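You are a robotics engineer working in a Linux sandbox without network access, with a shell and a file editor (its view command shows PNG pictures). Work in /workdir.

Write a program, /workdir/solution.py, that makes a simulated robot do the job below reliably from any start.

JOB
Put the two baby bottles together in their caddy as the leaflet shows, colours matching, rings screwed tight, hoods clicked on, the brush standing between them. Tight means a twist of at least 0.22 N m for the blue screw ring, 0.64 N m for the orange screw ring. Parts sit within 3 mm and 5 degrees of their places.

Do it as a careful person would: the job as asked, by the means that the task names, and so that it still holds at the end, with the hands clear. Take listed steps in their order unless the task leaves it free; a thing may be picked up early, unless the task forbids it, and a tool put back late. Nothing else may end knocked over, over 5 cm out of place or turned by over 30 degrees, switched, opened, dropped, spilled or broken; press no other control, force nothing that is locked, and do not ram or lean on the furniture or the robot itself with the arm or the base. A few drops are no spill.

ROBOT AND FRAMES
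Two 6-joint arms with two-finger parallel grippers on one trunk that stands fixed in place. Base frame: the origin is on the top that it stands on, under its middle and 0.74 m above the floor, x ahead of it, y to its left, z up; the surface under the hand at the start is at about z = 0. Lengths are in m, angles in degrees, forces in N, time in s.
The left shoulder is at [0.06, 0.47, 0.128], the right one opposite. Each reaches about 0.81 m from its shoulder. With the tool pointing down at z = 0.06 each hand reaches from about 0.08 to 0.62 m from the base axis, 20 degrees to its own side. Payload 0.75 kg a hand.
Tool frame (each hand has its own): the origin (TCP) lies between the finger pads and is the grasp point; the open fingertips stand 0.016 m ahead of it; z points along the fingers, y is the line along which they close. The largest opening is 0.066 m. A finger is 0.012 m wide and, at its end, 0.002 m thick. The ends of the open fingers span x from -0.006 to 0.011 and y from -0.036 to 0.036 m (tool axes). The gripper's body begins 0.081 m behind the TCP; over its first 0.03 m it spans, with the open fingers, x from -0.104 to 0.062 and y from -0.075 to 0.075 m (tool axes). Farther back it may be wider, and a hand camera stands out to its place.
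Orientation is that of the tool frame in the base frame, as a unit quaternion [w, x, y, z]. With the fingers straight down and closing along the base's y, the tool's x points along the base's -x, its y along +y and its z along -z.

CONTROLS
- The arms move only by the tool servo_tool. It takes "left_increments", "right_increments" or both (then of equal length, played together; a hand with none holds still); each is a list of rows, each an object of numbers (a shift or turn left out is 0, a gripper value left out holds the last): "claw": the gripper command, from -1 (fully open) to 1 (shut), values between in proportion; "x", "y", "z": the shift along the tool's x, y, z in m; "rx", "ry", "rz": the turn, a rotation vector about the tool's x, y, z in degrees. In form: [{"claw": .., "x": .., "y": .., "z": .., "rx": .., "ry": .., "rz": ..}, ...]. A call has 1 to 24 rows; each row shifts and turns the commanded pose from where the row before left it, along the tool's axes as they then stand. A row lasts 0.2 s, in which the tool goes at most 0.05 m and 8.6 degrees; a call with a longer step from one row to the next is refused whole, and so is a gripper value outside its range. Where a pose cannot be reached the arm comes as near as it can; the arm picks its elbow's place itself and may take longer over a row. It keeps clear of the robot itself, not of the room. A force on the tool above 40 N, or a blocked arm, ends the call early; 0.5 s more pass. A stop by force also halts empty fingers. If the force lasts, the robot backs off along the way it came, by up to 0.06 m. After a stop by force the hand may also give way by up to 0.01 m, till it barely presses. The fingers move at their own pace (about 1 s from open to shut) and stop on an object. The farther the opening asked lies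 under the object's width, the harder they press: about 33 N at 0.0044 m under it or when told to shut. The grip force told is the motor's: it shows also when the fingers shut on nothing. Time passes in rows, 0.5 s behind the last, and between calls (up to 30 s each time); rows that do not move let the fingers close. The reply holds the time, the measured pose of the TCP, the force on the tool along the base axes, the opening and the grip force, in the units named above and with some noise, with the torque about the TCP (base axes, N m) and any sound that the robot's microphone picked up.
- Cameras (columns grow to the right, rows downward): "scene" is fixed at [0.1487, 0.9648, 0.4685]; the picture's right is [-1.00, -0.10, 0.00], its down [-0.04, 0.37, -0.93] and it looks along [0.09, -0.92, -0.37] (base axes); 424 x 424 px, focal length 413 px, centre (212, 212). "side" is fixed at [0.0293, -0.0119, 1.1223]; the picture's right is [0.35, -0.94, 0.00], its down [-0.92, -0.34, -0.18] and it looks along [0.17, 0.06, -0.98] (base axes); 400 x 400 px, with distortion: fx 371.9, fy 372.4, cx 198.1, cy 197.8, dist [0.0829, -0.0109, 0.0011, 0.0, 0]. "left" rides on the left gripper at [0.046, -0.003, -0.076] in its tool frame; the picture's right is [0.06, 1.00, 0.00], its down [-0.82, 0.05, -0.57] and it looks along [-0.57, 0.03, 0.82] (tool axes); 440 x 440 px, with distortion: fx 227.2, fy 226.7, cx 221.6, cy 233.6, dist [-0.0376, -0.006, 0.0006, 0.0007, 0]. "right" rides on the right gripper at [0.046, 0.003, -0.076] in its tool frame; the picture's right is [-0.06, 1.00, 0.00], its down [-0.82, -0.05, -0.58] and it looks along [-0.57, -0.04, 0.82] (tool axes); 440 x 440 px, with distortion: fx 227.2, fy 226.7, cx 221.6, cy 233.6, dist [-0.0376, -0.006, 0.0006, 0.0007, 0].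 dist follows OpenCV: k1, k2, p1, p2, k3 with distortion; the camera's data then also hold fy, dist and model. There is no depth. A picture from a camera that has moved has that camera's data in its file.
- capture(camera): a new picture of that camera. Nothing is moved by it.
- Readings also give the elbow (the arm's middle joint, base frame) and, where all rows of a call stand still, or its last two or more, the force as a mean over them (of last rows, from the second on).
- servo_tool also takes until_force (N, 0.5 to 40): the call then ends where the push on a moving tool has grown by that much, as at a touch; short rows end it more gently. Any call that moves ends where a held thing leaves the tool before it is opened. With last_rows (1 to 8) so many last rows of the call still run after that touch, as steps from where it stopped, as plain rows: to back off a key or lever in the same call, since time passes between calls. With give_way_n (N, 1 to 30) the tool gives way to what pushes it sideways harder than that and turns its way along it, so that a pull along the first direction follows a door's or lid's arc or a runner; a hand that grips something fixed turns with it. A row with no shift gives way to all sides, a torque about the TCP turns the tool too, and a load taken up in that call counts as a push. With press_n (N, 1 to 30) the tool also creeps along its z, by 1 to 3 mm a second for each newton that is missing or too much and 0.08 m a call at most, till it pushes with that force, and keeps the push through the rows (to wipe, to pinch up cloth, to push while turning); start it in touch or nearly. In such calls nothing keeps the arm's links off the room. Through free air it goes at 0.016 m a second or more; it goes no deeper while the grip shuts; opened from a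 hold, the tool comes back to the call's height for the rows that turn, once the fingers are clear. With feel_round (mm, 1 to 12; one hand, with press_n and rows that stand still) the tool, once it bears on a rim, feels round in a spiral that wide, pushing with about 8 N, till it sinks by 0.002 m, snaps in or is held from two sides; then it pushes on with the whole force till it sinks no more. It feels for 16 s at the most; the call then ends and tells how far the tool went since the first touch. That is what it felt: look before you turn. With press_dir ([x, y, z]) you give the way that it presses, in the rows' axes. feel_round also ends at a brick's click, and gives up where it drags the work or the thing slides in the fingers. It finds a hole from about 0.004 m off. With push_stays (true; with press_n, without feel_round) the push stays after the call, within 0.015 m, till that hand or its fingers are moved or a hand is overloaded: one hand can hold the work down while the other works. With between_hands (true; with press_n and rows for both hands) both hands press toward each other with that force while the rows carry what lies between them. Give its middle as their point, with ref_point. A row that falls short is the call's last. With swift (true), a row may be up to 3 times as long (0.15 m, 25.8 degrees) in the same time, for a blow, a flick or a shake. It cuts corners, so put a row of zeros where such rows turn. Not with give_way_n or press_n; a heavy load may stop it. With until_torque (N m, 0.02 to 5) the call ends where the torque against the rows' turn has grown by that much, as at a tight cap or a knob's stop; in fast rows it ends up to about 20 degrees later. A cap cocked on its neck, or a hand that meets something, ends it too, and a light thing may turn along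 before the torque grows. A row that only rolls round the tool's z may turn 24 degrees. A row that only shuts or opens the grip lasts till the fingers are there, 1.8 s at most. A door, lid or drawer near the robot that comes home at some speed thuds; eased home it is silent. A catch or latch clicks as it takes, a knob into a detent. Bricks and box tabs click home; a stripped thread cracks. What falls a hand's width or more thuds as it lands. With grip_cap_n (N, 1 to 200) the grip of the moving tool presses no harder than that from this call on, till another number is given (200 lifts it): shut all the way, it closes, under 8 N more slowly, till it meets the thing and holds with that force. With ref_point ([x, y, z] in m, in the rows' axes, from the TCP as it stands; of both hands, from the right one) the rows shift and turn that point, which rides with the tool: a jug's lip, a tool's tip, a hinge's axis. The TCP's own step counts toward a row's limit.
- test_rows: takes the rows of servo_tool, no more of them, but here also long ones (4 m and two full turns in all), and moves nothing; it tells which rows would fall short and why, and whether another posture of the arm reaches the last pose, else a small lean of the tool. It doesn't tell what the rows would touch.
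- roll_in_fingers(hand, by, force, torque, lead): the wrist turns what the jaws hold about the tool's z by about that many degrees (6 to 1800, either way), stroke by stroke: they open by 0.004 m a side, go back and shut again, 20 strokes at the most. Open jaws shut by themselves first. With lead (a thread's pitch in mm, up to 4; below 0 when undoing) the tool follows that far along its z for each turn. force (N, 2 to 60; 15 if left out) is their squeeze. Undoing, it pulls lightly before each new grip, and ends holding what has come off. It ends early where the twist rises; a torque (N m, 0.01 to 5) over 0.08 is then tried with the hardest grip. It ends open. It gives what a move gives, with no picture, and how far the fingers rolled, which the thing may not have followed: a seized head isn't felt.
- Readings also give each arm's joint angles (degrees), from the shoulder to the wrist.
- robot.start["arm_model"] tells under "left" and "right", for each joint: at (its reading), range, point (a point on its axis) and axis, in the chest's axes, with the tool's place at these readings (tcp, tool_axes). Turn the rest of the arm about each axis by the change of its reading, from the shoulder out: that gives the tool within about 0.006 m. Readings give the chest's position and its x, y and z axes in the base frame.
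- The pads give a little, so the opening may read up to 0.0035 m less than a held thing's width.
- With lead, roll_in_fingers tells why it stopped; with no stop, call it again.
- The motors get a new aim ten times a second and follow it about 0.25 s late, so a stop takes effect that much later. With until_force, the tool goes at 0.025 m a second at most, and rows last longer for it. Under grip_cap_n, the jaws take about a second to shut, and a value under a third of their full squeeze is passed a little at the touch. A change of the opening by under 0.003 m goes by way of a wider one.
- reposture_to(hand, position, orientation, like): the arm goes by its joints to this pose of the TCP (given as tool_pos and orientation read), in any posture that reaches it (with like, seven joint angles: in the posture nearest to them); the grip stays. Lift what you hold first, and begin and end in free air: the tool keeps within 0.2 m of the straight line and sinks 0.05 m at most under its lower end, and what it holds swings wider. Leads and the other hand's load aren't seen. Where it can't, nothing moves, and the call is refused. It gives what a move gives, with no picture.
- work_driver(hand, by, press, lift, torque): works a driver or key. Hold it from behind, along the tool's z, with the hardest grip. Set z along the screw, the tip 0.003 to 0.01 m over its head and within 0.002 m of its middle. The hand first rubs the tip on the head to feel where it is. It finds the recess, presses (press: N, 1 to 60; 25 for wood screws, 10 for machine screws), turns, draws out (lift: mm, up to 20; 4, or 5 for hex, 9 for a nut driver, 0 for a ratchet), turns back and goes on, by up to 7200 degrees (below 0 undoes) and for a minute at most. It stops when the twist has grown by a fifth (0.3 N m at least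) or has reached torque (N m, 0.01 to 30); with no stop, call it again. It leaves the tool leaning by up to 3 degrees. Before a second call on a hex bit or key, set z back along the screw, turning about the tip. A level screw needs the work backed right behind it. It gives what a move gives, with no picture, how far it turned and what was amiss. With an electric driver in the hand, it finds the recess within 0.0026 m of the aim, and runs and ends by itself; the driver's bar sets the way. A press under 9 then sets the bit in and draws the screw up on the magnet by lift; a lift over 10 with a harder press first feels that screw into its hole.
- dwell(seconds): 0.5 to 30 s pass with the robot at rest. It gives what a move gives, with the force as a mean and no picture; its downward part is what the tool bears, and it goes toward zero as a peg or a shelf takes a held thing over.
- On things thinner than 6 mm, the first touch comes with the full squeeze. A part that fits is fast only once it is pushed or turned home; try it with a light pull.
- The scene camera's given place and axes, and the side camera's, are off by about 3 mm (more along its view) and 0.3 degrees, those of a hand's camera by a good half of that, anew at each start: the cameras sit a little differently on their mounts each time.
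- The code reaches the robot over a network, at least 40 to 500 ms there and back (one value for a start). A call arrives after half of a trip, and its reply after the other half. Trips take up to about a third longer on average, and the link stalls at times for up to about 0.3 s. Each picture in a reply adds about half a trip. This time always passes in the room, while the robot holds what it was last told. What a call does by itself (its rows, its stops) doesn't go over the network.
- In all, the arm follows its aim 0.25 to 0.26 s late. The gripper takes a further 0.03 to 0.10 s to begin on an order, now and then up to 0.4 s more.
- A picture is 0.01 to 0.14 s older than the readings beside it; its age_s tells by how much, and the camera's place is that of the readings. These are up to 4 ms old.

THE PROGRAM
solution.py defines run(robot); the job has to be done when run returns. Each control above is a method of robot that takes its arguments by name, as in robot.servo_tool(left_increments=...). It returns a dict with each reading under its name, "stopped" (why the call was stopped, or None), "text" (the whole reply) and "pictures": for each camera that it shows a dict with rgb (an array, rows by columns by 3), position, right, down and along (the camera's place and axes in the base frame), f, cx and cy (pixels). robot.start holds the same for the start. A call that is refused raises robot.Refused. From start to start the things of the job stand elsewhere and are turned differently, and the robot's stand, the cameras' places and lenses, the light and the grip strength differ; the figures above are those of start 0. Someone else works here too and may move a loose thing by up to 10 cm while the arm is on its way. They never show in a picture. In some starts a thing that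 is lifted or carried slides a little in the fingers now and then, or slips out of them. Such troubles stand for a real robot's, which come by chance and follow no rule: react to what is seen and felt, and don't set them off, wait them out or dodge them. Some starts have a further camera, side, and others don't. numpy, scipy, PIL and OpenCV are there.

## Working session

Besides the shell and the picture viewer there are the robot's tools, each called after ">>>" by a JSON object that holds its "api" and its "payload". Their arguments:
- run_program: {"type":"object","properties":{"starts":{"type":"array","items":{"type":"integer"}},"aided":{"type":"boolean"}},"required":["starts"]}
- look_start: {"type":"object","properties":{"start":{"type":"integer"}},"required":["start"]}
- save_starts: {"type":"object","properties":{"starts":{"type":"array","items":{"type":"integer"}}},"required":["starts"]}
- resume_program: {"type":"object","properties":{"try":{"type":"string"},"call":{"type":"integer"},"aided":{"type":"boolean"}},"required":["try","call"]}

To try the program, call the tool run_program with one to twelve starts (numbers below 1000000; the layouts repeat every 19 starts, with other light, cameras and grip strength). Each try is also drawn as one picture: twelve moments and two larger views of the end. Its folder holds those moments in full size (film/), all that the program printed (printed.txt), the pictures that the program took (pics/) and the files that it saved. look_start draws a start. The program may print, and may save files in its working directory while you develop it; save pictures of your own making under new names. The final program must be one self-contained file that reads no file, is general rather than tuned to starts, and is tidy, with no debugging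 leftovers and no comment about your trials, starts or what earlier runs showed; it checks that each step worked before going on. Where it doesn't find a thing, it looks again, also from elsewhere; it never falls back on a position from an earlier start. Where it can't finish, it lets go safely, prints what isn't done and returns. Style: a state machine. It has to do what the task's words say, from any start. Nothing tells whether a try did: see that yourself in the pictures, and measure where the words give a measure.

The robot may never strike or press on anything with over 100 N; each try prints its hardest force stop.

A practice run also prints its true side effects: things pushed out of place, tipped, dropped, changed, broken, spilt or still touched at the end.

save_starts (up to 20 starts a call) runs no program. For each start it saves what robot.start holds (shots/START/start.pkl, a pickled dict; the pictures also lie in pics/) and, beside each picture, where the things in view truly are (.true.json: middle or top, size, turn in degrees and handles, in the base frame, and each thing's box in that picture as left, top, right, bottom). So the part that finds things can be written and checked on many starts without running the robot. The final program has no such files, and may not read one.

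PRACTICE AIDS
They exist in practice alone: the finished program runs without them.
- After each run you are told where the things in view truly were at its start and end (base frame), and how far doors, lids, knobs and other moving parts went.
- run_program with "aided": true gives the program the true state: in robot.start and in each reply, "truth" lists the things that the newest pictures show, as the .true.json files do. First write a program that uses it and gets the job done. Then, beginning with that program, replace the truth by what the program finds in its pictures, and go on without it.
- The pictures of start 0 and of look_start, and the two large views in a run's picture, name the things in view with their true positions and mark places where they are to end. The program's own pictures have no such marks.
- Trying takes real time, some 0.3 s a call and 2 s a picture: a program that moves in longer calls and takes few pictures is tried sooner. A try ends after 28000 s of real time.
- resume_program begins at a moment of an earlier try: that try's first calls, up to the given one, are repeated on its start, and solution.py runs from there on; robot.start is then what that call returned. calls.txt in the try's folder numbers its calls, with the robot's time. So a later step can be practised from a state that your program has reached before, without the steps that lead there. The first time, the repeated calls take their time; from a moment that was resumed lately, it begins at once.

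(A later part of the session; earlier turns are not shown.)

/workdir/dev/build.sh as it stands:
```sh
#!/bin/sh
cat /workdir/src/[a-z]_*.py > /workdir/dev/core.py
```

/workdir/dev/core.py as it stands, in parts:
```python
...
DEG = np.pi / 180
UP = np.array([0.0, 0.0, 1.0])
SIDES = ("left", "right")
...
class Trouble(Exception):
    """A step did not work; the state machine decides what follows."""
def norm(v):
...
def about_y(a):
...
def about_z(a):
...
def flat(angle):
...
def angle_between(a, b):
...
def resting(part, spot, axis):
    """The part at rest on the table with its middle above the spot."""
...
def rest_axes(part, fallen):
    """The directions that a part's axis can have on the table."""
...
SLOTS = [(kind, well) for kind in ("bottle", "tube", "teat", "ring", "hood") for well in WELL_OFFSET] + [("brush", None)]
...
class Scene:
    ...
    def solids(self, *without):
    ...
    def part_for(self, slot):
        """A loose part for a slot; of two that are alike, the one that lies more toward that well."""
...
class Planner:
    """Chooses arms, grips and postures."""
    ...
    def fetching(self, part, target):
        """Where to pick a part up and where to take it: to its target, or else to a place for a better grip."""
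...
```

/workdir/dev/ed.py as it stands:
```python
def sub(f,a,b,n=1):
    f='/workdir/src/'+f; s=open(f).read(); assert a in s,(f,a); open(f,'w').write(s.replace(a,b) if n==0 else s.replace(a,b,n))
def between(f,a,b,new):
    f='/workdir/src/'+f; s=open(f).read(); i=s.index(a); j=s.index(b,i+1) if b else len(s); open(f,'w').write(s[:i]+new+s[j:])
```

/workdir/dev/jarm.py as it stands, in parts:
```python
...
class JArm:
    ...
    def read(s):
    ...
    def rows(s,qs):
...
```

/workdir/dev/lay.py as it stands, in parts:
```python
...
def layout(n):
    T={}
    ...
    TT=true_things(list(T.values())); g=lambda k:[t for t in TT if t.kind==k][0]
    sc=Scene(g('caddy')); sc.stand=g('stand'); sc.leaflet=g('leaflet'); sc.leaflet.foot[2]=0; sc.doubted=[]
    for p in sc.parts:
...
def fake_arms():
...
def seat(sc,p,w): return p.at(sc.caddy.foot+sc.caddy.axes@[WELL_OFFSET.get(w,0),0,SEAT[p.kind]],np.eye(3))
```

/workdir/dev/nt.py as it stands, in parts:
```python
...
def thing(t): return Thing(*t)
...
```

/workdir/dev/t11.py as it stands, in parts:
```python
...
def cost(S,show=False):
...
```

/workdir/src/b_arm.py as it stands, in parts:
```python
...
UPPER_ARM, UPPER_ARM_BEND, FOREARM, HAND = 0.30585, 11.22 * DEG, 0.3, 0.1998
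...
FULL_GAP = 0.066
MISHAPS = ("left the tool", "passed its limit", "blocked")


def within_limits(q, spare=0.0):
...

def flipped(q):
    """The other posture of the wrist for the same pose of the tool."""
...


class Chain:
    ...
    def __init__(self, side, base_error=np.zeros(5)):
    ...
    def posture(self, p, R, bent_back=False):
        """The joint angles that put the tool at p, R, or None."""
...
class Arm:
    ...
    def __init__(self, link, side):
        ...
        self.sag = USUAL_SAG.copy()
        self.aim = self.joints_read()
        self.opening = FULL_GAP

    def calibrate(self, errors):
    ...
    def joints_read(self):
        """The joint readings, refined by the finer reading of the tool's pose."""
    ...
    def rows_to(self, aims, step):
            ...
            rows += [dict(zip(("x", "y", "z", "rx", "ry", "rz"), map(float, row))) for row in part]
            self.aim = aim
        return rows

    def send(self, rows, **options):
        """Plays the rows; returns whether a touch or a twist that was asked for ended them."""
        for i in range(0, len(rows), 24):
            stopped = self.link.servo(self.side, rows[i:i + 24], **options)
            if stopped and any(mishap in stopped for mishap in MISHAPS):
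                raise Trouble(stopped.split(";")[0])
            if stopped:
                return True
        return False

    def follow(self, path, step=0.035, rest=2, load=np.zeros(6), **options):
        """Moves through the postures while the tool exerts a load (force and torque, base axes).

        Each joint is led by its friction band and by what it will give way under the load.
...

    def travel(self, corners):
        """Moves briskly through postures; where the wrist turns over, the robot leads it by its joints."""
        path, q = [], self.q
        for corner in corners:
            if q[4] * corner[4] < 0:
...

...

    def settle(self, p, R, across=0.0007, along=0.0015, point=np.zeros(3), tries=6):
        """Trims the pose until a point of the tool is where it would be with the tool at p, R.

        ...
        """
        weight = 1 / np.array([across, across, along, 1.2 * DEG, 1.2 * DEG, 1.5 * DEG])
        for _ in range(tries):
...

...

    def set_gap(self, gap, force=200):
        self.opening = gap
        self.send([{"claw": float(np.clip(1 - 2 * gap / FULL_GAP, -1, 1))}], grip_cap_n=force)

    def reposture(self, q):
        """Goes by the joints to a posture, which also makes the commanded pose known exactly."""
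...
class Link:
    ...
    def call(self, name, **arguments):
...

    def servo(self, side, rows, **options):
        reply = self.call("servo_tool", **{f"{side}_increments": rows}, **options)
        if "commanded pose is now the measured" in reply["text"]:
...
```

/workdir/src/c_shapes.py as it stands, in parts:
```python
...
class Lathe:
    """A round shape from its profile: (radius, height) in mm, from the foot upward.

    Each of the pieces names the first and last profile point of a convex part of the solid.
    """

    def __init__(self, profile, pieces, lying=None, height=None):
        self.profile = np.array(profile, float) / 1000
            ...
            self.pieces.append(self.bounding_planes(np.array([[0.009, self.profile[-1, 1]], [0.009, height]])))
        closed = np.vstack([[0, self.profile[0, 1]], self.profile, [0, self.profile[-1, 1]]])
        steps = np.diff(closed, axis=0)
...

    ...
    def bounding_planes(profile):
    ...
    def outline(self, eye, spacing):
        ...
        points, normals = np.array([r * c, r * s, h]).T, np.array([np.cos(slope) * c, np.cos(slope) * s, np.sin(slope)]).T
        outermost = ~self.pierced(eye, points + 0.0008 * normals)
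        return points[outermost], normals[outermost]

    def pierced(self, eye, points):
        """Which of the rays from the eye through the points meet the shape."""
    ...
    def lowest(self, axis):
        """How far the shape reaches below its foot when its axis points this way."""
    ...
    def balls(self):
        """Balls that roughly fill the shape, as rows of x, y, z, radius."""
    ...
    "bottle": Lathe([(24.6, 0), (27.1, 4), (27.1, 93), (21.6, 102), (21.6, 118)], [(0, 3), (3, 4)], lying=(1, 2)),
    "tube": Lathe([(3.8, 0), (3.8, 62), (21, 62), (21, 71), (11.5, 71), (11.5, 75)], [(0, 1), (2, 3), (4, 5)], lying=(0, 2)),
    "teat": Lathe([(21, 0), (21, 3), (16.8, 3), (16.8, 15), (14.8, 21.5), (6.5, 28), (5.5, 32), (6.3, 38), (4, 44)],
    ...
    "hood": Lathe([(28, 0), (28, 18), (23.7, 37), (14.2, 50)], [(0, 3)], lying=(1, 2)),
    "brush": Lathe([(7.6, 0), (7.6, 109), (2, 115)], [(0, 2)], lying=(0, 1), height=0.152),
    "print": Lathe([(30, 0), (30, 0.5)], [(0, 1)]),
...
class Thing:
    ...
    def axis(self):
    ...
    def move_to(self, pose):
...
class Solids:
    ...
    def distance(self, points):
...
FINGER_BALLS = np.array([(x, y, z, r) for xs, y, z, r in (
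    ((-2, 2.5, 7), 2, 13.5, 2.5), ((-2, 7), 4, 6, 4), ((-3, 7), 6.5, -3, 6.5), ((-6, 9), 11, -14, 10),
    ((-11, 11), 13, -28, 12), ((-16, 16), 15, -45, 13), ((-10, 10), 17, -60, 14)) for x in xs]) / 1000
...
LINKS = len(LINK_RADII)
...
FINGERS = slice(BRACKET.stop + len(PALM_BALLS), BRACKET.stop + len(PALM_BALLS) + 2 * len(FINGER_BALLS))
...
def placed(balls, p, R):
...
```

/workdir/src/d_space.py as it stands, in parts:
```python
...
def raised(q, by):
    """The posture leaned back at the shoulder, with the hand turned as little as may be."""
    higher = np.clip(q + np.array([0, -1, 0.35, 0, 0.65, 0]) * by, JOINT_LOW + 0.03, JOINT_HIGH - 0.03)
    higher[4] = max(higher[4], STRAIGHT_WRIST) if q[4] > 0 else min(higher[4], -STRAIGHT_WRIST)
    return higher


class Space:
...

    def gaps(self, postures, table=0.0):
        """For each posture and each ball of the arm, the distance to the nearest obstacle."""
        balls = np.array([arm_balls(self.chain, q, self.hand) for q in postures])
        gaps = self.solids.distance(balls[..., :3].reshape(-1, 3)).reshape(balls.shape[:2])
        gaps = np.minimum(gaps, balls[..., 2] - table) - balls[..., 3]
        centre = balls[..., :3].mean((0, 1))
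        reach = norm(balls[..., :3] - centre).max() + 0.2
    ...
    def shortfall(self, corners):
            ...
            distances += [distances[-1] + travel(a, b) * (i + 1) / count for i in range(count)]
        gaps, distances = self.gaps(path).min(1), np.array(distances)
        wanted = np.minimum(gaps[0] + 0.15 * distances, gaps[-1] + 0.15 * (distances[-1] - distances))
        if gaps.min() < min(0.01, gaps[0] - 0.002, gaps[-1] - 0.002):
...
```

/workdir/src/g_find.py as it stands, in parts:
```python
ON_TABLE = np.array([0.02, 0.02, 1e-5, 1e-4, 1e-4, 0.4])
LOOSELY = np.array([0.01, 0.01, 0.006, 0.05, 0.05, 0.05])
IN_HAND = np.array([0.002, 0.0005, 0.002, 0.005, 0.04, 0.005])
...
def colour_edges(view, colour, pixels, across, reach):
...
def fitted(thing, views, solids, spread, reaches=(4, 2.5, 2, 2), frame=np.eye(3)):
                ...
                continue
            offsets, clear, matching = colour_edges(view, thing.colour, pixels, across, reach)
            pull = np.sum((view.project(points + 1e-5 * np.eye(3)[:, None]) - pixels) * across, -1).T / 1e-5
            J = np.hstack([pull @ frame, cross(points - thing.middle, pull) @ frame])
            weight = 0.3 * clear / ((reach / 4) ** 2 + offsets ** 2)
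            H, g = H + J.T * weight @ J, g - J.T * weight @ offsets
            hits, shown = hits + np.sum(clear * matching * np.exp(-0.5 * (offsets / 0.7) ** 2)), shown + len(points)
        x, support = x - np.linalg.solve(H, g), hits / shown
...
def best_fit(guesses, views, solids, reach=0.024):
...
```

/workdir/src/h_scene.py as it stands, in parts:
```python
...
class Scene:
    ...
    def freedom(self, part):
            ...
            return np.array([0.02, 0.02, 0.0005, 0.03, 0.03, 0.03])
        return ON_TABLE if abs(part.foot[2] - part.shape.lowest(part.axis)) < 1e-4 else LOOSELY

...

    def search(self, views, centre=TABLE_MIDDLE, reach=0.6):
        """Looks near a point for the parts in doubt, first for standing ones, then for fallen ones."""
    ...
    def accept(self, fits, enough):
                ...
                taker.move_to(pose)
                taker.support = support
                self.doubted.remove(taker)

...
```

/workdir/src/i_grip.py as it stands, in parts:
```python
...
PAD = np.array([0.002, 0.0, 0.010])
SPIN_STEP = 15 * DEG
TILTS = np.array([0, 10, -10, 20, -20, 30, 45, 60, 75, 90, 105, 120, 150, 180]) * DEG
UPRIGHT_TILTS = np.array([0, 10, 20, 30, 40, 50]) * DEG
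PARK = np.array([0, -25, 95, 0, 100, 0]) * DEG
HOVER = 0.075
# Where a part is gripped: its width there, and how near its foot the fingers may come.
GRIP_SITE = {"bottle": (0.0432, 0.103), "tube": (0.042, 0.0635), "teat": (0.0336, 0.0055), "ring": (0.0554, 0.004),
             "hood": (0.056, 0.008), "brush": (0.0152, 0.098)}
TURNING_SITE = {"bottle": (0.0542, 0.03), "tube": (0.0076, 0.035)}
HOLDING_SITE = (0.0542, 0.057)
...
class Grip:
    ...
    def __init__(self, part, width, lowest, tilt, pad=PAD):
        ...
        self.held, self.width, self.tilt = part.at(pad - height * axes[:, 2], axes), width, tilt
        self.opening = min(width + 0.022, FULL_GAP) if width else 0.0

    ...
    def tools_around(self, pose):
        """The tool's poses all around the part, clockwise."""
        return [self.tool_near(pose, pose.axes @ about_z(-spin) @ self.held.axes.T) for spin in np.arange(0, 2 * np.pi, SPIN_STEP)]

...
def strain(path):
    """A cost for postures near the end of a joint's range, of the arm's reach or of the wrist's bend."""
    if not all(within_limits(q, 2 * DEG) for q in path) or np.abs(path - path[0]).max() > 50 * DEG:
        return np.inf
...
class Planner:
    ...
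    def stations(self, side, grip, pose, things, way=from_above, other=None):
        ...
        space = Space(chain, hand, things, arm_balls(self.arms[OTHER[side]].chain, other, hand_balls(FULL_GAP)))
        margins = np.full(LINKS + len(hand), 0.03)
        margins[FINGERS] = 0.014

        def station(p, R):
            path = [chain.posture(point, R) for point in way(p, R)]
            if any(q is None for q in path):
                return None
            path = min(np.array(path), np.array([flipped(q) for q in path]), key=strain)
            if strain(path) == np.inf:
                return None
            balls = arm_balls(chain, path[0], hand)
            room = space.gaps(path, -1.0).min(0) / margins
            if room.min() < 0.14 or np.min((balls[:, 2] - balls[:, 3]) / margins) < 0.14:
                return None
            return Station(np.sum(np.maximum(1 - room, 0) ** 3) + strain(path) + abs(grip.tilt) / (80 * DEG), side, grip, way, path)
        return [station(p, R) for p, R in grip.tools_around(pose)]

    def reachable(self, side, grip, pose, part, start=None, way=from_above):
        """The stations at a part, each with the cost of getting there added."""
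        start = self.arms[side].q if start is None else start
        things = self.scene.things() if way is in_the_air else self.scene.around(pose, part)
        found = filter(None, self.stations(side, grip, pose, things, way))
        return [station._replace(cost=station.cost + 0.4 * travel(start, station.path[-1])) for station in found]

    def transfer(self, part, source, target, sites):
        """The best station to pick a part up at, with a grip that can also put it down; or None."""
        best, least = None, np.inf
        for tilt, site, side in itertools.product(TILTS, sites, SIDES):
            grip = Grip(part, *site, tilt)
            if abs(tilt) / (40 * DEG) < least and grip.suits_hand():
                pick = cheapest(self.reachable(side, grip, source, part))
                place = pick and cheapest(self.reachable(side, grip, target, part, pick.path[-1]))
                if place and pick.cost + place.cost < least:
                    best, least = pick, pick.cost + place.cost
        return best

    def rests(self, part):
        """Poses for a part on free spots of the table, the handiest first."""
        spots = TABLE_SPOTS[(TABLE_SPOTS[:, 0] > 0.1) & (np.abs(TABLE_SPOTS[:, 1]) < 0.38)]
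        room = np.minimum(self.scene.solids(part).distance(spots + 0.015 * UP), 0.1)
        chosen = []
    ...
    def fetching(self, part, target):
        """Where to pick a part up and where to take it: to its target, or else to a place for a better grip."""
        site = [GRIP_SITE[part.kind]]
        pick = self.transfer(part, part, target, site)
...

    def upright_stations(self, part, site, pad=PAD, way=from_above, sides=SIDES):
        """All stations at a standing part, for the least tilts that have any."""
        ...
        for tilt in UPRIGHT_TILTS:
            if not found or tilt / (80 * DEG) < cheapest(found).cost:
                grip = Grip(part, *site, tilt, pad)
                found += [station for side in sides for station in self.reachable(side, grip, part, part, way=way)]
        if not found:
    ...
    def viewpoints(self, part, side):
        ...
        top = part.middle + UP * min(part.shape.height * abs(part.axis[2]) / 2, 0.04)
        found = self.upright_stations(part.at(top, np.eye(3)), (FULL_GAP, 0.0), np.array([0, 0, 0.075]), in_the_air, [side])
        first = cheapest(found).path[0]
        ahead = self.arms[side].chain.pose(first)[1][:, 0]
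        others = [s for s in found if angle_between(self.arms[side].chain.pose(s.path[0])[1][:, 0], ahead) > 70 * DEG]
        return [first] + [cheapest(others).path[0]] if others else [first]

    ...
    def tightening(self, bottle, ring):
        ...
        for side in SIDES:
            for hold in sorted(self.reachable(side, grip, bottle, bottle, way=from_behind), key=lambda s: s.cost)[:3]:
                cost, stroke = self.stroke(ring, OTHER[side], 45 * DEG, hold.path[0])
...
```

View /workdir/v/a.png

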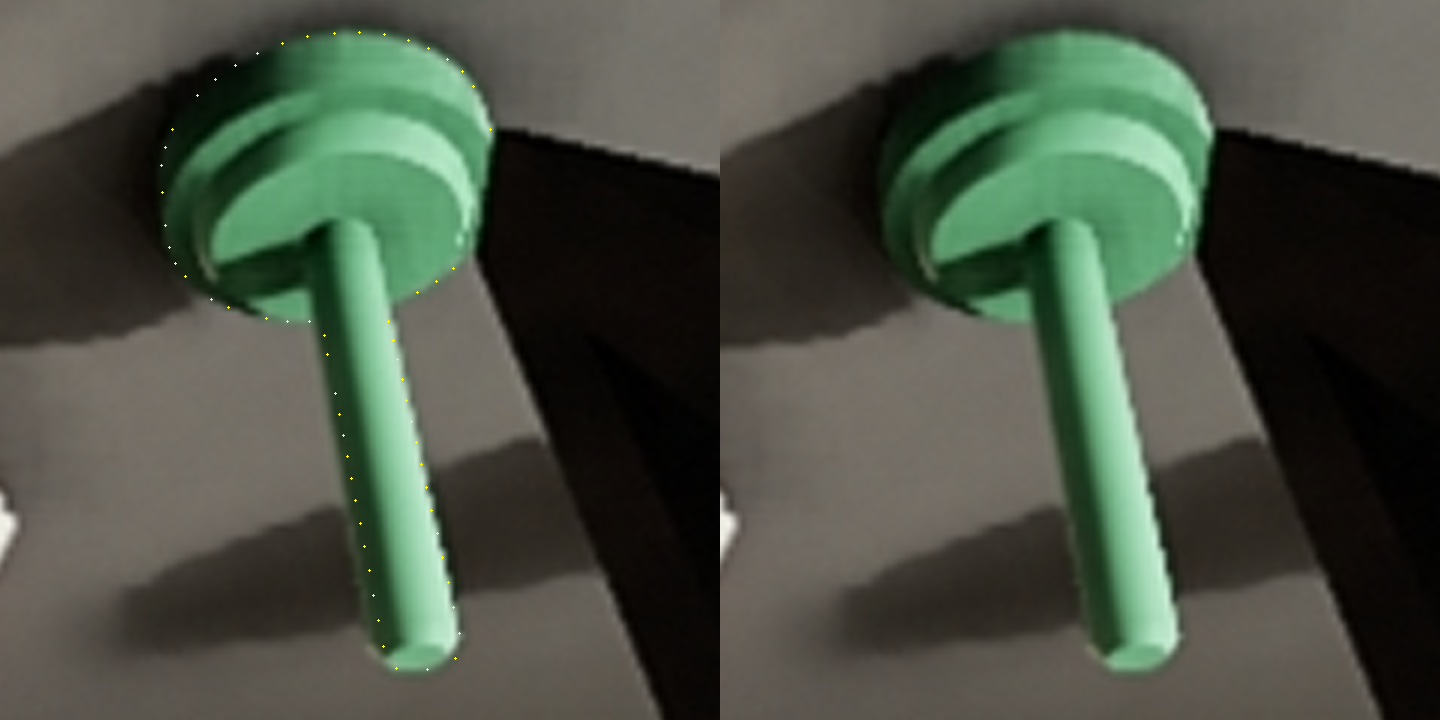

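```bash
cd /workdir/dev; export OMP_NUM_THREADS=1 OPENBLAS_NUM_THREADS=1; python3 - <<'E'
from ed import *
sub('c_shapes.py','''Lathe([(3.8, 0), (3.8, 62), (21, 62), (21, 71), (11.5, 71), (11.5, 75)], [(0, 1), (2, 3), (4, 5)], lying=(0, 2)),''',
'''Lathe([(3.8, 0), (3.8, 56), (17, 56), (17, 62), (21, 62), (21, 71), (11.5, 71), (11.5, 75)],
                  [(0, 1), (2, 3), (4, 5), (6, 7)], lying=(0, 4)),''')
E
sh build.sh; sed -i "s/sc=Scene(g('caddy'));/sc=Scene(); sc.caddy=g('caddy');/" lay.py; sed -n 1,40p data.py; cat > t27.py <<'E'
from lay import *
import time,sys
np.set_printoptions(suppress=True,precision=3,linewidth=200)
rng=np.random.default_rng(int(sys.argv[1])); arms=fake_arms()
def setup(n,slot):
    sc=layout(n)
    for s in SLOTS[:SLOTS.index(slot)]:
        p=sc.part_for(s); p.move_to(sc.seat(s,p)); sc.seated[s]=p
    return sc,sc.part_for(slot)
for trial in range(int(sys.argv[2])):
    n=rng.integers(19); kind,up=[('tube',1),('tube',0),('bottle',0),('brush',0)][trial%4]
    slot=[s for s in SLOTS if s[0]==kind][rng.integers(2) if kind!='brush' else 0]
    sc,p=setup(n,slot); m=p.middle
    while True:
        ax=-UP if up else rest_axes(p,True)[1+rng.integers(17)]
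        pose=resting(p,m+flat(rng.uniform(0,6.3))*rng.uniform(.03,.11),ax); b=placed(p.shape.balls,pose.foot,pose.axes)
        if (sc.solids(p).distance(b[:,:3])-b[:,3]).min()>0: break
    p.move_to(pose); pl=Planner(arms,sc); t0=time.time(); seat=sc.seat(slot,p)
    try: st,tg=pl.fetching(p,seat); r=f'{st.side} tilt {st.grip.tilt/DEG:.0f} cost {st.cost:.1f} '+('direct' if tg is seat else 'relay')
    except Trouble as t: r='FAIL'
    print(n,slot,'up' if up else 'lying',p.middle,p.axis,'gap %.3f'%(sc.solids(p).distance(b[:,:3])-b[:,3]).min(),r,'%.0fs'%(time.time()-t0),flush=True)
E
(timeout 500 python3 t27.py 1 16 > /tmp/o1 2>&1 &) ; timeout 500 python3 t27.py 2 16; sleep 5; cat /tmp/o1
```

```text
from core import *
import pickle,glob,os,time
np.set_printoptions(suppress=True,linewidth=220,precision=2)
RUNS=sorted(os.path.basename(p) for p in glob.glob('/workdir/runs/02[45]_*'))
class Fake:
    def __init__(s,start): s.start=start
def captures(run):
    log=pickle.load(open(f'/workdir/runs/{run}/log.pkl','rb')); k=Link(Fake(log[0][2])); out=[]; T={}
    for i,(n,a,r,_) in enumerate(log):
        if 'left_tool_pos' in r: k.state=r
        if n=='capture' and a['camera'] in SIDES:
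            out.append(dict(i=i,side=a['camera'],pic=r['pictures'][a['camera']],q={s:k.arms[s].joints_read() for s in SIDES},gap={s:k.arms[s].gap for s in SIDES},truth=r.get('truth',[])))
    return out,log[0][2]
def truths(caps):
    T={}
    for c in caps:
        for t in c['truth']: T[(t['name'],tuple(t['centre']))]=t
    return list(T.values())
def views_of(C,err=None):
    return [View(c['pic'],c['side'],c['q'][c['side']],c['gap'][c['side']],np.zeros(17) if err is None else err[c['side']]) for c in C]
KIND={'feeding':'bottle','tube':'tube','bottle teat':'teat','brush':'brush','ring':'ring','hood':'hood','caddy':'caddy','stand':'stand','leaflet':'leaflet'}
def true_things(T,shift=np.zeros(3)):
    out=[]
    for t in T:
        k=[v for a,v in KIND.items() if a in t['name']]
        if not k: continue
        k=k[0]; col={'tube':'green','teat':'cream','brush':'purple','stand':'wood'}.get(k,t['name'].split()[0]); c=np.array(t['centre'])+shift
        th=Thing(k,col,c-UP*SHAPES[k].height/2,about_z(t['yaw']*DEG)); th.tilt=t['tilt']; th.centre=c
        if k=='brush': th.foot=c-UP*.076
        if t['tilt']>170: th.axes=about_y(np.pi); th.foot=c+UP*SHAPES[k].height/2
        out.append(th)
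    return out
def calibrated(run):
    C,s=captures(run); errs,per,cad=pickle.load(open('/workdir/v/cal.pkl','rb'))[run]
    V=[View(c['pic'],c['side'],c['q'][c['side']],c['gap'][c['side']],e) for c,e in zip(C,per)]; T=truths(C); balance(V); t=[t for t in T if 'caddy' in t['name']][0]
    return V,true_things(T,np.r_[cad[:2]-t['centre'][:2],0]),caddy_at(cad)
def balance(V):
    for sd in SIDES:
        if any(v.side==sd for v in V):
            g=np.median(np.vstack([v.table_chroma() for v in V if v.side==sd]),0)
15 ('tube', 'blue') up [0.406 0.12  0.037] [ 0.  0. -1.] gap 0.013 FAIL 55s
8 ('tube', 'blue') lying [0.453 0.136 0.014] [-0.167  0.949  0.267] gap 0.053 left tilt -10 cost 0.4 direct 1s
11 ('bottle', 'orange') lying [ 0.349 -0.305  0.027] [-1.  0.  0.] gap 0.009 right tilt 75 cost 1.5 direct 1s
4 ('brush', None) lying [0.356 0.122 0.008] [ 0.174 -0.985  0.   ] gap 0.012 FAIL 50s
13 ('tube', 'blue') up [0.383 0.374 0.037] [ 0.  0. -1.] gap 0.090 FAIL 65s
8 ('tube', 'orange') lying [0.372 0.031 0.014] [ 0.167 -0.949  0.267] gap 0.025 left tilt 105 cost 1.7 direct 1s
1 ('bottle', 'blue') lying [0.461 0.128 0.027] [ 0.174  0.985 -0.   ] gap 0.003 left tilt -20 cost 0.6 direct 1s
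1 ('brush', None) lying [ 0.486 -0.075  0.008] [ 0.174  0.985 -0.   ] gap 0.023 FAIL 21s
7 ('tube', 'blue') up [0.043 0.243 0.037] [ 0.  0. -1.] gap 0.086 FAIL 52s
11 ('tube', 'orange') lying [ 0.475 -0.192  0.014] [-0.905 -0.33   0.267] gap 0.019 right tilt -10 cost 0.5 direct 1s
9 ('bottle', 'blue') lying [0.354 0.141 0.027] [-1.  0.  0.] gap 0.025 left tilt 60 cost 1.1 direct 1s
10 ('brush', None) lying [0.341 0.016 0.008] [-0.174 -0.985  0.   ] gap 0.010 FAIL 54s
7 ('tube', 'orange') up [0.329 0.153 0.037] [ 0.  0. -1.] gap 0.011 FAIL 60s
0 ('tube', 'orange') lying [ 0.567 -0.145  0.014] [0.964 0.    0.267] gap 0.027 right tilt 90 cost 1.5 direct 0s
5 ('bottle', 'blue') lying [0.379 0.111 0.027] [ 0.766 -0.643  0.   ] gap 0.019 left tilt 90 cost 1.8 direct 1s
14 ('brush', None) lying [ 0.437 -0.017  0.008] [-0.174  0.985  0.   ] gap 0.023 FAIL 71s
8 ('tube', 'orange') up [0.347 0.01  0.037] [ 0.  0. -1.] gap 0.015 FAIL 70s
1 ('tube', 'blue') lying [0.416 0.042 0.014] [ 0.167 -0.949  0.267] gap 0.005 left tilt 105 cost 1.7 relay 4s
14 ('bottle', 'blue') lying [0.35  0.205 0.027] [-0.174 -0.985  0.   ] gap 0.038 left tilt 90 cost 1.4 direct 1s
18 ('brush', None) lying [ 0.358 -0.173  0.008] [ 0.174  0.985 -0.   ] gap 0.042 FAIL 55s
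5 ('tube', 'blue') up [0.25  0.095 0.037] [ 0.  0. -1.] gap 0.060 FAIL 68s
15 ('tube', 'orange') lying [ 0.252 -0.277  0.014] [0.167 0.949 0.267] gap 0.016 right tilt 90 cost 1.3 direct 1s
13 ('bottle', 'blue') lying [0.386 0.198 0.027] [ 0.766 -0.643  0.   ] gap 0.005 left tilt 105 cost 2.7 direct 0s
10 ('brush', None) lying [ 0.45  -0.05   0.008] [ 0.174 -0.985  0.   ] gap 0.011 FAIL 32s
13 ('tube', 'blue') up [0.37  0.314 0.037] [ 0.  0. -1.] gap 0.095 FAIL 59s
18 ('tube', 'orange') lying [ 0.029 -0.117  0.014] [-0.738 -0.619  0.267] gap 0.054 right tilt -10 cost 0.7 direct 1s
3 ('bottle', 'blue') lying [0.415 0.096 0.027] [1. 0. 0.] gap 0.018 left tilt 105 cost 1.6 direct 1s
11 ('brush', None) lying [0.399 0.085 0.008] [-0.5    0.866 -0.   ] gap 0.007 FAIL 88s
12 ('tube', 'orange') up [ 0.257 -0.142  0.037] [ 0.  0. -1.] gap 0.044 FAIL 51s
12 ('tube', 'blue') lying [0.467 0.15  0.014] [0.167 0.949 0.267] gap 0.026 left tilt 30 cost 0.7 direct 0s
7 ('bottle', 'blue') lying [0.356 0.218 0.027] [-0.174 -0.985  0.   ] gap 0.010 left tilt 90 cost 1.5 direct 1s
```

```bash
cd /workdir/dev; export OMP_NUM_THREADS=1 OPENBLAS_NUM_THREADS=1; python3 - <<'E'
from ed import *
# arms
sub('b_arm.py','''MISHAPS = ("left the tool", "passed its limit", "blocked")
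''','''ASKED_STOPS = ("as much as was asked", "the amount asked")
''')
sub('b_arm.py','''def flipped(q):''','''def outreach(q):
    """How far the wrist stands out from the arm's upright axis."""
    return UPPER_ARM * np.sin(q[1] + UPPER_ARM_BEND) + FOREARM * np.sin(q[1] + q[2])


def flipped(q):''')
sub('b_arm.py','''        self.aim = self.joints_read()
        self.opening = FULL_GAP
''','''        self.aim, self.aim_known = self.joints_read(), False
''')
between('b_arm.py','''        for i in range(0, len(rows), 24):''','''    def follow(''','''        for i in range(0, len(rows), 24):
            reply = self.link.call("servo_tool", **{f"{self.side}_increments": rows[i:i + 24]}, **options)
            stopped = reply["stopped"] or "out of reach" * ("out of reach" in reply["text"])
            if stopped:
                self.aim, self.aim_known = self.joints_read() + self.sag * ("now the measured" not in stopped), False
                if not any(stop in stopped for stop in ASKED_STOPS):
                    raise Trouble(f"{self.side} arm: {stopped.split(';')[0]}")
                return True
        return False

''')
sub('b_arm.py','''        path, q = [], self.q
        for corner in corners:''','''        if not self.aim_known:
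            self.reposture(self.q)
        path, q = [], self.q
        for corner in corners:''')
sub('b_arm.py','''        self.opening = gap
''','')
sub('b_arm.py','''    def set_gap(self, gap, force=200):
        self.send([{"claw": float(np.clip(1 - 2 * gap / FULL_GAP, -1, 1))}], grip_cap_n=force)''','''    def set_gap(self, gap):
        if gap != self.gap_asked:
            self.gap_asked = gap
            self.send([{"claw": float(np.clip(1 - 2 * gap / FULL_GAP, -1, 1))}])''')
sub('b_arm.py','''self.aim, self.aim_known = self.joints_read(), False
''','''self.aim, self.aim_known, self.gap_asked = self.joints_read(), False, None
''')
sub('b_arm.py','''("now the measured" not in stopped), False
''','''("now the measured" not in stopped), False
                self.gap_asked = None
''')
sub('b_arm.py','''        self.aim = aim


class Link''','''        self.aim, self.aim_known = aim, True


class Link''')
between('b_arm.py','''
    def servo(self, side''',None,'''

''')
sub('b_arm.py','''    def settle(self, p, R, across=0.0007, along=0.0015, point=np.zeros(3), tries=6):''','''    def settle(self, p, R, across, along, point=np.zeros(3), tries=3):''')
sub('b_arm.py','''[across, across, along, 1.2 * DEG, 1.2 * DEG, 1.5 * DEG]''','''[across, across, along, 1.6 * DEG, 1.6 * DEG, 2 * DEG]''')
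# shapes
between('c_shapes.py','''    def __init__(self, profile, pieces, lying=None, height=None):''','''        closed = np''','''    def __init__(self, profile, pieces, lying=None, coloured=np.inf):
        self.profile = np.array(profile, float) / 1000
        self.height, self.radius = self.profile[-1, 1], self.profile[:, 0].max()
        self.lying, self.coloured = lying, coloured / 1000
        self.pieces = [self.bounding_planes(self.profile[a:b + 1]) for a, b in pieces]
''')
sub('c_shapes.py','''    Each of the pieces names the first and last profile point of a convex part of the solid.
''','''    Each of the pieces names the first and last profile point of a convex part of the solid;
    lying names the two that it rests on when it has fallen; its colour ends at the coloured height.
''')
sub('c_shapes.py','''outermost = ~self.pierced(eye, points + 0.0008 * normals)''','''outermost = ~self.pierced(eye, points + 0.0008 * normals) & (h < self.coloured)''')
sub('c_shapes.py','''Lathe([(7.6, 0), (7.6, 109), (2, 115)], [(0, 2)], lying=(0, 1), height=0.152)''','''Lathe([(7.6, 0), (7.6, 109), (2, 115), (9, 116), (9, 152)], [(0, 2), (3, 4)], lying=(0, 3), coloured=110)''')
# routes
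sub('d_space.py','''    higher[4] = max(''','''    if outreach(higher) < min(0.1, outreach(q) - 0.001):
        return raised(q, by / 2)
    higher[4] = max(''')
sub('d_space.py','''        gaps, distances = self.gaps(path).min(1), np.array(distances)
''','''        if min(map(outreach, path)) < 0.05:
            return np.inf
        gaps, distances = self.gaps(path).min(1), np.array(distances)
''')
# fits
sub('g_find.py','''            hits, shown = hits + np.sum(clear * matching * np.exp(-0.5 * (offsets / 0.7) ** 2)), shown + len(points)''','''            hits, shown = hits + np.sum(clear * matching * np.exp(-0.5 * (offsets / blur) ** 2)), shown + len(points)''')
sub('g_find.py','''            offsets, clear, matching = colour_edges(view, thing.colour, pixels, across, reach)
''','''            offsets, clear, matching = colour_edges(view, thing.colour, pixels, across, reach)
            blur = max(0.7, 0.0005 * view.focal[0] / norm(thing.middle - view.eye))
''')
sub('g_find.py','''LOOSELY =''','''ABOUT_ON_TABLE = np.array([0.02, 0.02, 0.001, 0.006, 0.006, 0.4])
LOOSELY =''')
sub('h_scene.py','''                taker.support = support
''','')
between('h_scene.py','''        return ON_TABLE if abs(part.foot[2]''','''    def search(''','''        resting_level = min(abs(part.axis[2] - axis[2]) for axis in [UP] + rest_axes(part, True)[:2]) < 0.002 + 0.03 * norm(part.axis[:2])
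        return ABOUT_ON_TABLE if resting_level and abs(part.foot[2] - part.shape.lowest(part.axis)) < 0.003 else LOOSELY

    def confirm(self, part, views, enough=FOUND):
        """Fits a part again where it was; returns whether it is still there."""
        pose, support = best_fit([(part, self.freedom(part))], views, self.solids(part), 0.012)
        if support > enough:
            part.move_to(pose)
        return support > enough

''')
# grips
sub('i_grip.py','''TILTS = np.array([0, 10, -10, 20, -20, 30, 45, 60, 75, 90, 105, 120, 150, 180]) * DEG''','''TILTS = np.array([0, *(sign * tilt for tilt in (10, 20, 30, 45, 60, 75, 90, 105, 120, 135) for sign in (1, -1))]) * DEG''')
sub('i_grip.py','''"tube": (0.0076, 0.035)}''','''"tube": (0.0076, 0.008), "brush": (0.0152, 0.06)}''')
sub('i_grip.py','''width + 0.022''','''width + 0.014''')
sub('i_grip.py','''        return [self.tool_near(pose, pose.axes @ about_z(-spin) @ self.held.axes.T) for spin in np.arange(0, 2 * np.pi, SPIN_STEP)]''','''        leaning = norm(pose.axis[:2]) > 0.2
        axes = about_z(np.arctan2(pose.axis[1], pose.axis[0]) * leaning) @ about_y(angle_between(pose.axis, UP))
        return [self.tool_near(pose, axes @ about_z(-spin) @ self.held.axes.T) for spin in np.arange(0, 2 * np.pi, SPIN_STEP)]''')
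between('i_grip.py','''        margins = np.full(LINKS''','''    def rests(''','''        margins = np.full(LINKS + len(hand), 0.03)
        margins[FINGERS] = 0.014

        def station(p, R):
            height = (hand[:, :3] @ R[2] + p[2] - hand[:, 3]) / margins[LINKS:]
            palm_height = height[:-2 * len(FINGER_BALLS)]
            if height.min() < 0.14 or palm_height.min() < 0.33:
                return None
            path = [chain.posture(point, R) for point in way(p, R)]
            if any(q is None for q in path):
                return None
            path = min(np.array(path), np.array([flipped(q) for q in path]), key=strain)
            if strain(path) == np.inf:
                return None
            room = np.r_[space.gaps(path).min(0) / margins, palm_height]
            if room.min() < 0.14:
                return None
            return Station(np.sum(np.maximum(1 - room, 0) ** 3) + strain(path) + angle_between(R[:, 2], -UP) / PITCH_COST, side, grip, way, path)
        return [station(p, R) for p, R in grip.tools_around(pose)]

    def reachable(self, side, grip, pose, part, way=from_above):
        """The stations at which an arm gets at a part in this pose."""
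        things = self.scene.things() if way is in_the_air else self.scene.around(pose, part)
        return list(filter(None, self.stations(side, grip, pose, things, way)))

    def nearest(self, stations, start=None):
        """The best of some stations, with the cost of getting there added; or None."""
        return cheapest(s._replace(cost=s.cost + 0.4 * travel(self.arms[s.side].q if start is None else start, s.path[-1])) for s in stations)

    def transfer(self, holds, source, target, reachable):
        """The best station to pick a part up at, with a hold that can also put it down; with the whole cost."""
        best = None
        for side, grip in holds:
            least = sum(abs(angle_between(pose.axis, UP) - abs(grip.tilt)) for pose in (source, target)) / PITCH_COST
            pick = (not best or least < best.cost) and self.nearest(reachable(side, grip, source))
            place = pick and self.nearest(reachable(side, grip, target), pick.path[-1])
            best = cheapest([best, place and pick._replace(cost=pick.cost + place.cost)])
        return best

''')
between('i_grip.py','''        site = [GRIP_SITE[part.kind]]''','''    def upright_stations(''','''        def holds_at(site):
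            grips = [Grip(part, *site, tilt) for tilt in TILTS]
            return [(side, grip) for grip in grips if grip.suits_hand() for side in SIDES]
        reachable = functools.cache(lambda side, grip, pose: self.reachable(side, grip, pose, part))
        holds = holds_at(GRIP_SITE[part.kind])
        direct = self.transfer(holds, part, target, reachable)
        if direct and direct.cost < AWKWARD:
            return direct, target
        others = holds_at(TURNING_SITE[part.kind]) if part.kind in TURNING_SITE else []
        firsts, seconds = ([hold for hold in some if reachable(*hold, pose)] for some, pose in ((holds + others, part), (holds, target)))
        options = [(direct.cost, direct, target)] if direct else []
        for rest in self.rests(part):
            first = self.transfer(firsts, part, rest, reachable)
            second = first and self.transfer(seconds, rest, target, reachable)
            options += [(first.cost + second.cost, first, rest)] if second else []
            if len(options) > 8:
                break
        if not options:
            raise Trouble(f"no arm can bring the {part} to its place")
        return min(options, key=lambda option: option[0])[1:]

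''')
sub('i_grip.py','''HOVER = 0.075
''','''HOVER = 0.075
PITCH_COST = 80 * DEG
AWKWARD = 6.0
''')
sub('i_grip.py','''tilt / (80 * DEG) < cheapest''','''tilt / PITCH_COST < cheapest''')
sub('i_grip.py','''np.array([0, 0, 0.075]), in_the_air, [side])
        first = cheapest(found).path[0]''','''IN_VIEW, in_the_air, [side])
        first = self.nearest(found).path[0]''')
sub('i_grip.py','''[first] + [cheapest(others).path[0]] if others''','''[first, self.nearest(others, first).path[0]] if others''')
sub('i_grip.py','''SPIN_STEP =''','''IN_VIEW = np.array([-0.04, 0.0, 0.06])
SPIN_STEP =''')
sub('i_grip.py','''            for hold in sorted(self.reachable(side, grip, bottle, bottle, way=from_behind)''','''            for hold in sorted(self.reachable(side, grip, bottle, bottle, from_behind)''')
sub('i_grip.py','''self.reachable(side, grip, part, part, way=way)''','''self.reachable(side, grip, part, part, way)''')
sub('i_grip.py',''' and np.abs(path - path[0]).max()''',''' and np.abs(path - path[0]).max()''') if 0 else None
sub('i_grip.py','''    if not all(within_limits(q, 2 * DEG) for q in path) or''','''    if not all(within_limits(q, 2 * DEG) and outreach(q) > 0.1 for q in path) or''')
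sub('d_space.py','''    def gaps(self, postures, table=0.0):
        """For each posture and each ball of the arm, the distance to the nearest obstacle."""''','''    def gaps(self, postures, table=False):
        """For each posture and each ball of the arm, the distance to the nearest obstacle."""''')
sub('d_space.py','''        gaps = np.minimum(gaps, balls[..., 2] - table) - balls[..., 3]
''','''        gaps = (np.minimum(gaps, balls[..., 2]) if table else gaps) - balls[..., 3]
''')
sub('d_space.py','''self.gaps(path).min(1), np.array''','''self.gaps(path, table=True).min(1), np.array''')
E
sh build.sh; python3 - <<'E'
s=open('t27.py').read()
s=s.replace("arms=fake_arms()","arms=fake_arms()")
open('t27.py','w').write(s)
E
(timeout 560 python3 t27.py 1 16 > /tmp/o1 2>&1 &) ; timeout 560 python3 t27.py 2 16; sleep 10; cat /tmp/o1
```

```text
15 ('tube', 'blue') up [0.406 0.12  0.037] [ 0.  0. -1.] gap 0.013 left tilt -105 cost 2.2 relay 7s
8 ('tube', 'blue') lying [0.453 0.136 0.014] [-0.167  0.949  0.267] gap 0.053 left tilt -60 cost 1.3 direct 1s
11 ('bottle', 'orange') lying [ 0.349 -0.305  0.027] [-1.  0.  0.] gap 0.009 right tilt 90 cost 1.7 direct 0s
4 ('brush', None) lying [0.356 0.122 0.009] [ 0.174 -0.985  0.012] gap 0.012 FAIL 1s
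13 ('tube', 'blue') up [0.383 0.374 0.037] [ 0.  0. -1.] gap 0.090 left tilt -105 cost 1.8 relay 4s
8 ('tube', 'orange') lying [0.372 0.031 0.014] [ 0.167 -0.949  0.267] gap 0.025 left tilt -90 cost 2.8 direct 0s
1 ('bottle', 'blue') lying [0.461 0.128 0.027] [ 0.174  0.985 -0.   ] gap 0.003 left tilt -60 cost 1.5 direct 1s
1 ('brush', None) lying [ 0.486 -0.075  0.009] [0.174 0.985 0.012] gap 0.021 right tilt -90 cost 1.9 relay 3s
7 ('tube', 'blue') up [0.043 0.243 0.037] [ 0.  0. -1.] gap 0.086 left tilt -105 cost 2.3 relay 6s
11 ('tube', 'orange') lying [ 0.475 -0.192  0.014] [-0.905 -0.33   0.267] gap 0.019 right tilt -60 cost 1.3 direct 1s
9 ('bottle', 'blue') lying [0.354 0.141 0.027] [-1.  0.  0.] gap 0.025 left tilt 75 cost 1.6 direct 1s
10 ('brush', None) lying [0.341 0.016 0.009] [-0.174 -0.985  0.012] gap 0.010 FAIL 3s
7 ('tube', 'orange') up [0.329 0.153 0.037] [ 0.  0. -1.] gap 0.011 left tilt -105 cost 1.9 relay 9s
0 ('tube', 'orange') lying [ 0.567 -0.145  0.014] [0.964 0.    0.267] gap 0.027 right tilt 90 cost 2.1 direct 1s
5 ('bottle', 'blue') lying [0.379 0.111 0.027] [ 0.766 -0.643  0.   ] gap 0.019 right tilt -60 cost 2.7 direct 1s
14 ('brush', None) lying [ 0.437 -0.017  0.009] [-0.174  0.985  0.012] gap 0.023 left tilt -75 cost 2.8 relay 4s
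8 ('tube', 'orange') up [0.347 0.01  0.037] [ 0.  0. -1.] gap 0.015 left tilt -105 cost 1.9 relay 7s
1 ('tube', 'blue') lying [0.416 0.042 0.014] [ 0.167 -0.949  0.267] gap 0.005 left tilt 90 cost 0.9 relay 4s
14 ('bottle', 'blue') lying [0.35  0.205 0.027] [-0.174 -0.985  0.   ] gap 0.038 left tilt 90 cost 2.0 direct 0s
18 ('brush', None) lying [ 0.358 -0.173  0.009] [0.174 0.985 0.012] gap 0.041 right tilt 75 cost 5.0 direct 0s
5 ('tube', 'blue') up [0.25  0.095 0.037] [ 0.  0. -1.] gap 0.060 left tilt -105 cost 2.0 relay 5s
15 ('tube', 'orange') lying [ 0.252 -0.277  0.014] [0.167 0.949 0.267] gap 0.016 right tilt -60 cost 1.4 direct 1s
13 ('bottle', 'blue') lying [0.386 0.198 0.027] [ 0.766 -0.643  0.   ] gap 0.005 left tilt 105 cost 3.2 direct 0s
10 ('brush', None) lying [ 0.45  -0.05   0.009] [ 0.174 -0.985  0.012] gap 0.011 FAIL 1s
13 ('tube', 'blue') up [0.37  0.314 0.037] [ 0.  0. -1.] gap 0.095 left tilt -105 cost 1.8 relay 6s
18 ('tube', 'orange') lying [ 0.029 -0.117  0.014] [-0.738 -0.619  0.267] gap 0.054 right tilt -75 cost 1.5 direct 1s
3 ('bottle', 'blue') lying [0.415 0.096 0.027] [1. 0. 0.] gap 0.018 left tilt -75 cost 2.0 direct 1s
11 ('brush', None) lying [0.399 0.085 0.009] [-0.5    0.866  0.012] gap 0.007 left tilt -60 cost 2.6 direct 1s
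12 ('tube', 'orange') up [ 0.257 -0.142  0.037] [ 0.  0. -1.] gap 0.044 right tilt -105 cost 2.0 relay 11s
12 ('tube', 'blue') lying [0.467 0.15  0.014] [0.167 0.949 0.267] gap 0.026 left tilt 45 cost 1.4 direct 1s
7 ('bottle', 'blue') lying [0.356 0.218 0.027] [-0.174 -0.985  0.   ] gap 0.010 left tilt 90 cost 2.1 direct 1s
5 ('brush', None) lying [ 0.308 -0.221  0.009] [0.174 0.985 0.012] gap 0.020 right tilt -120 cost 1.5 relay 4s
```

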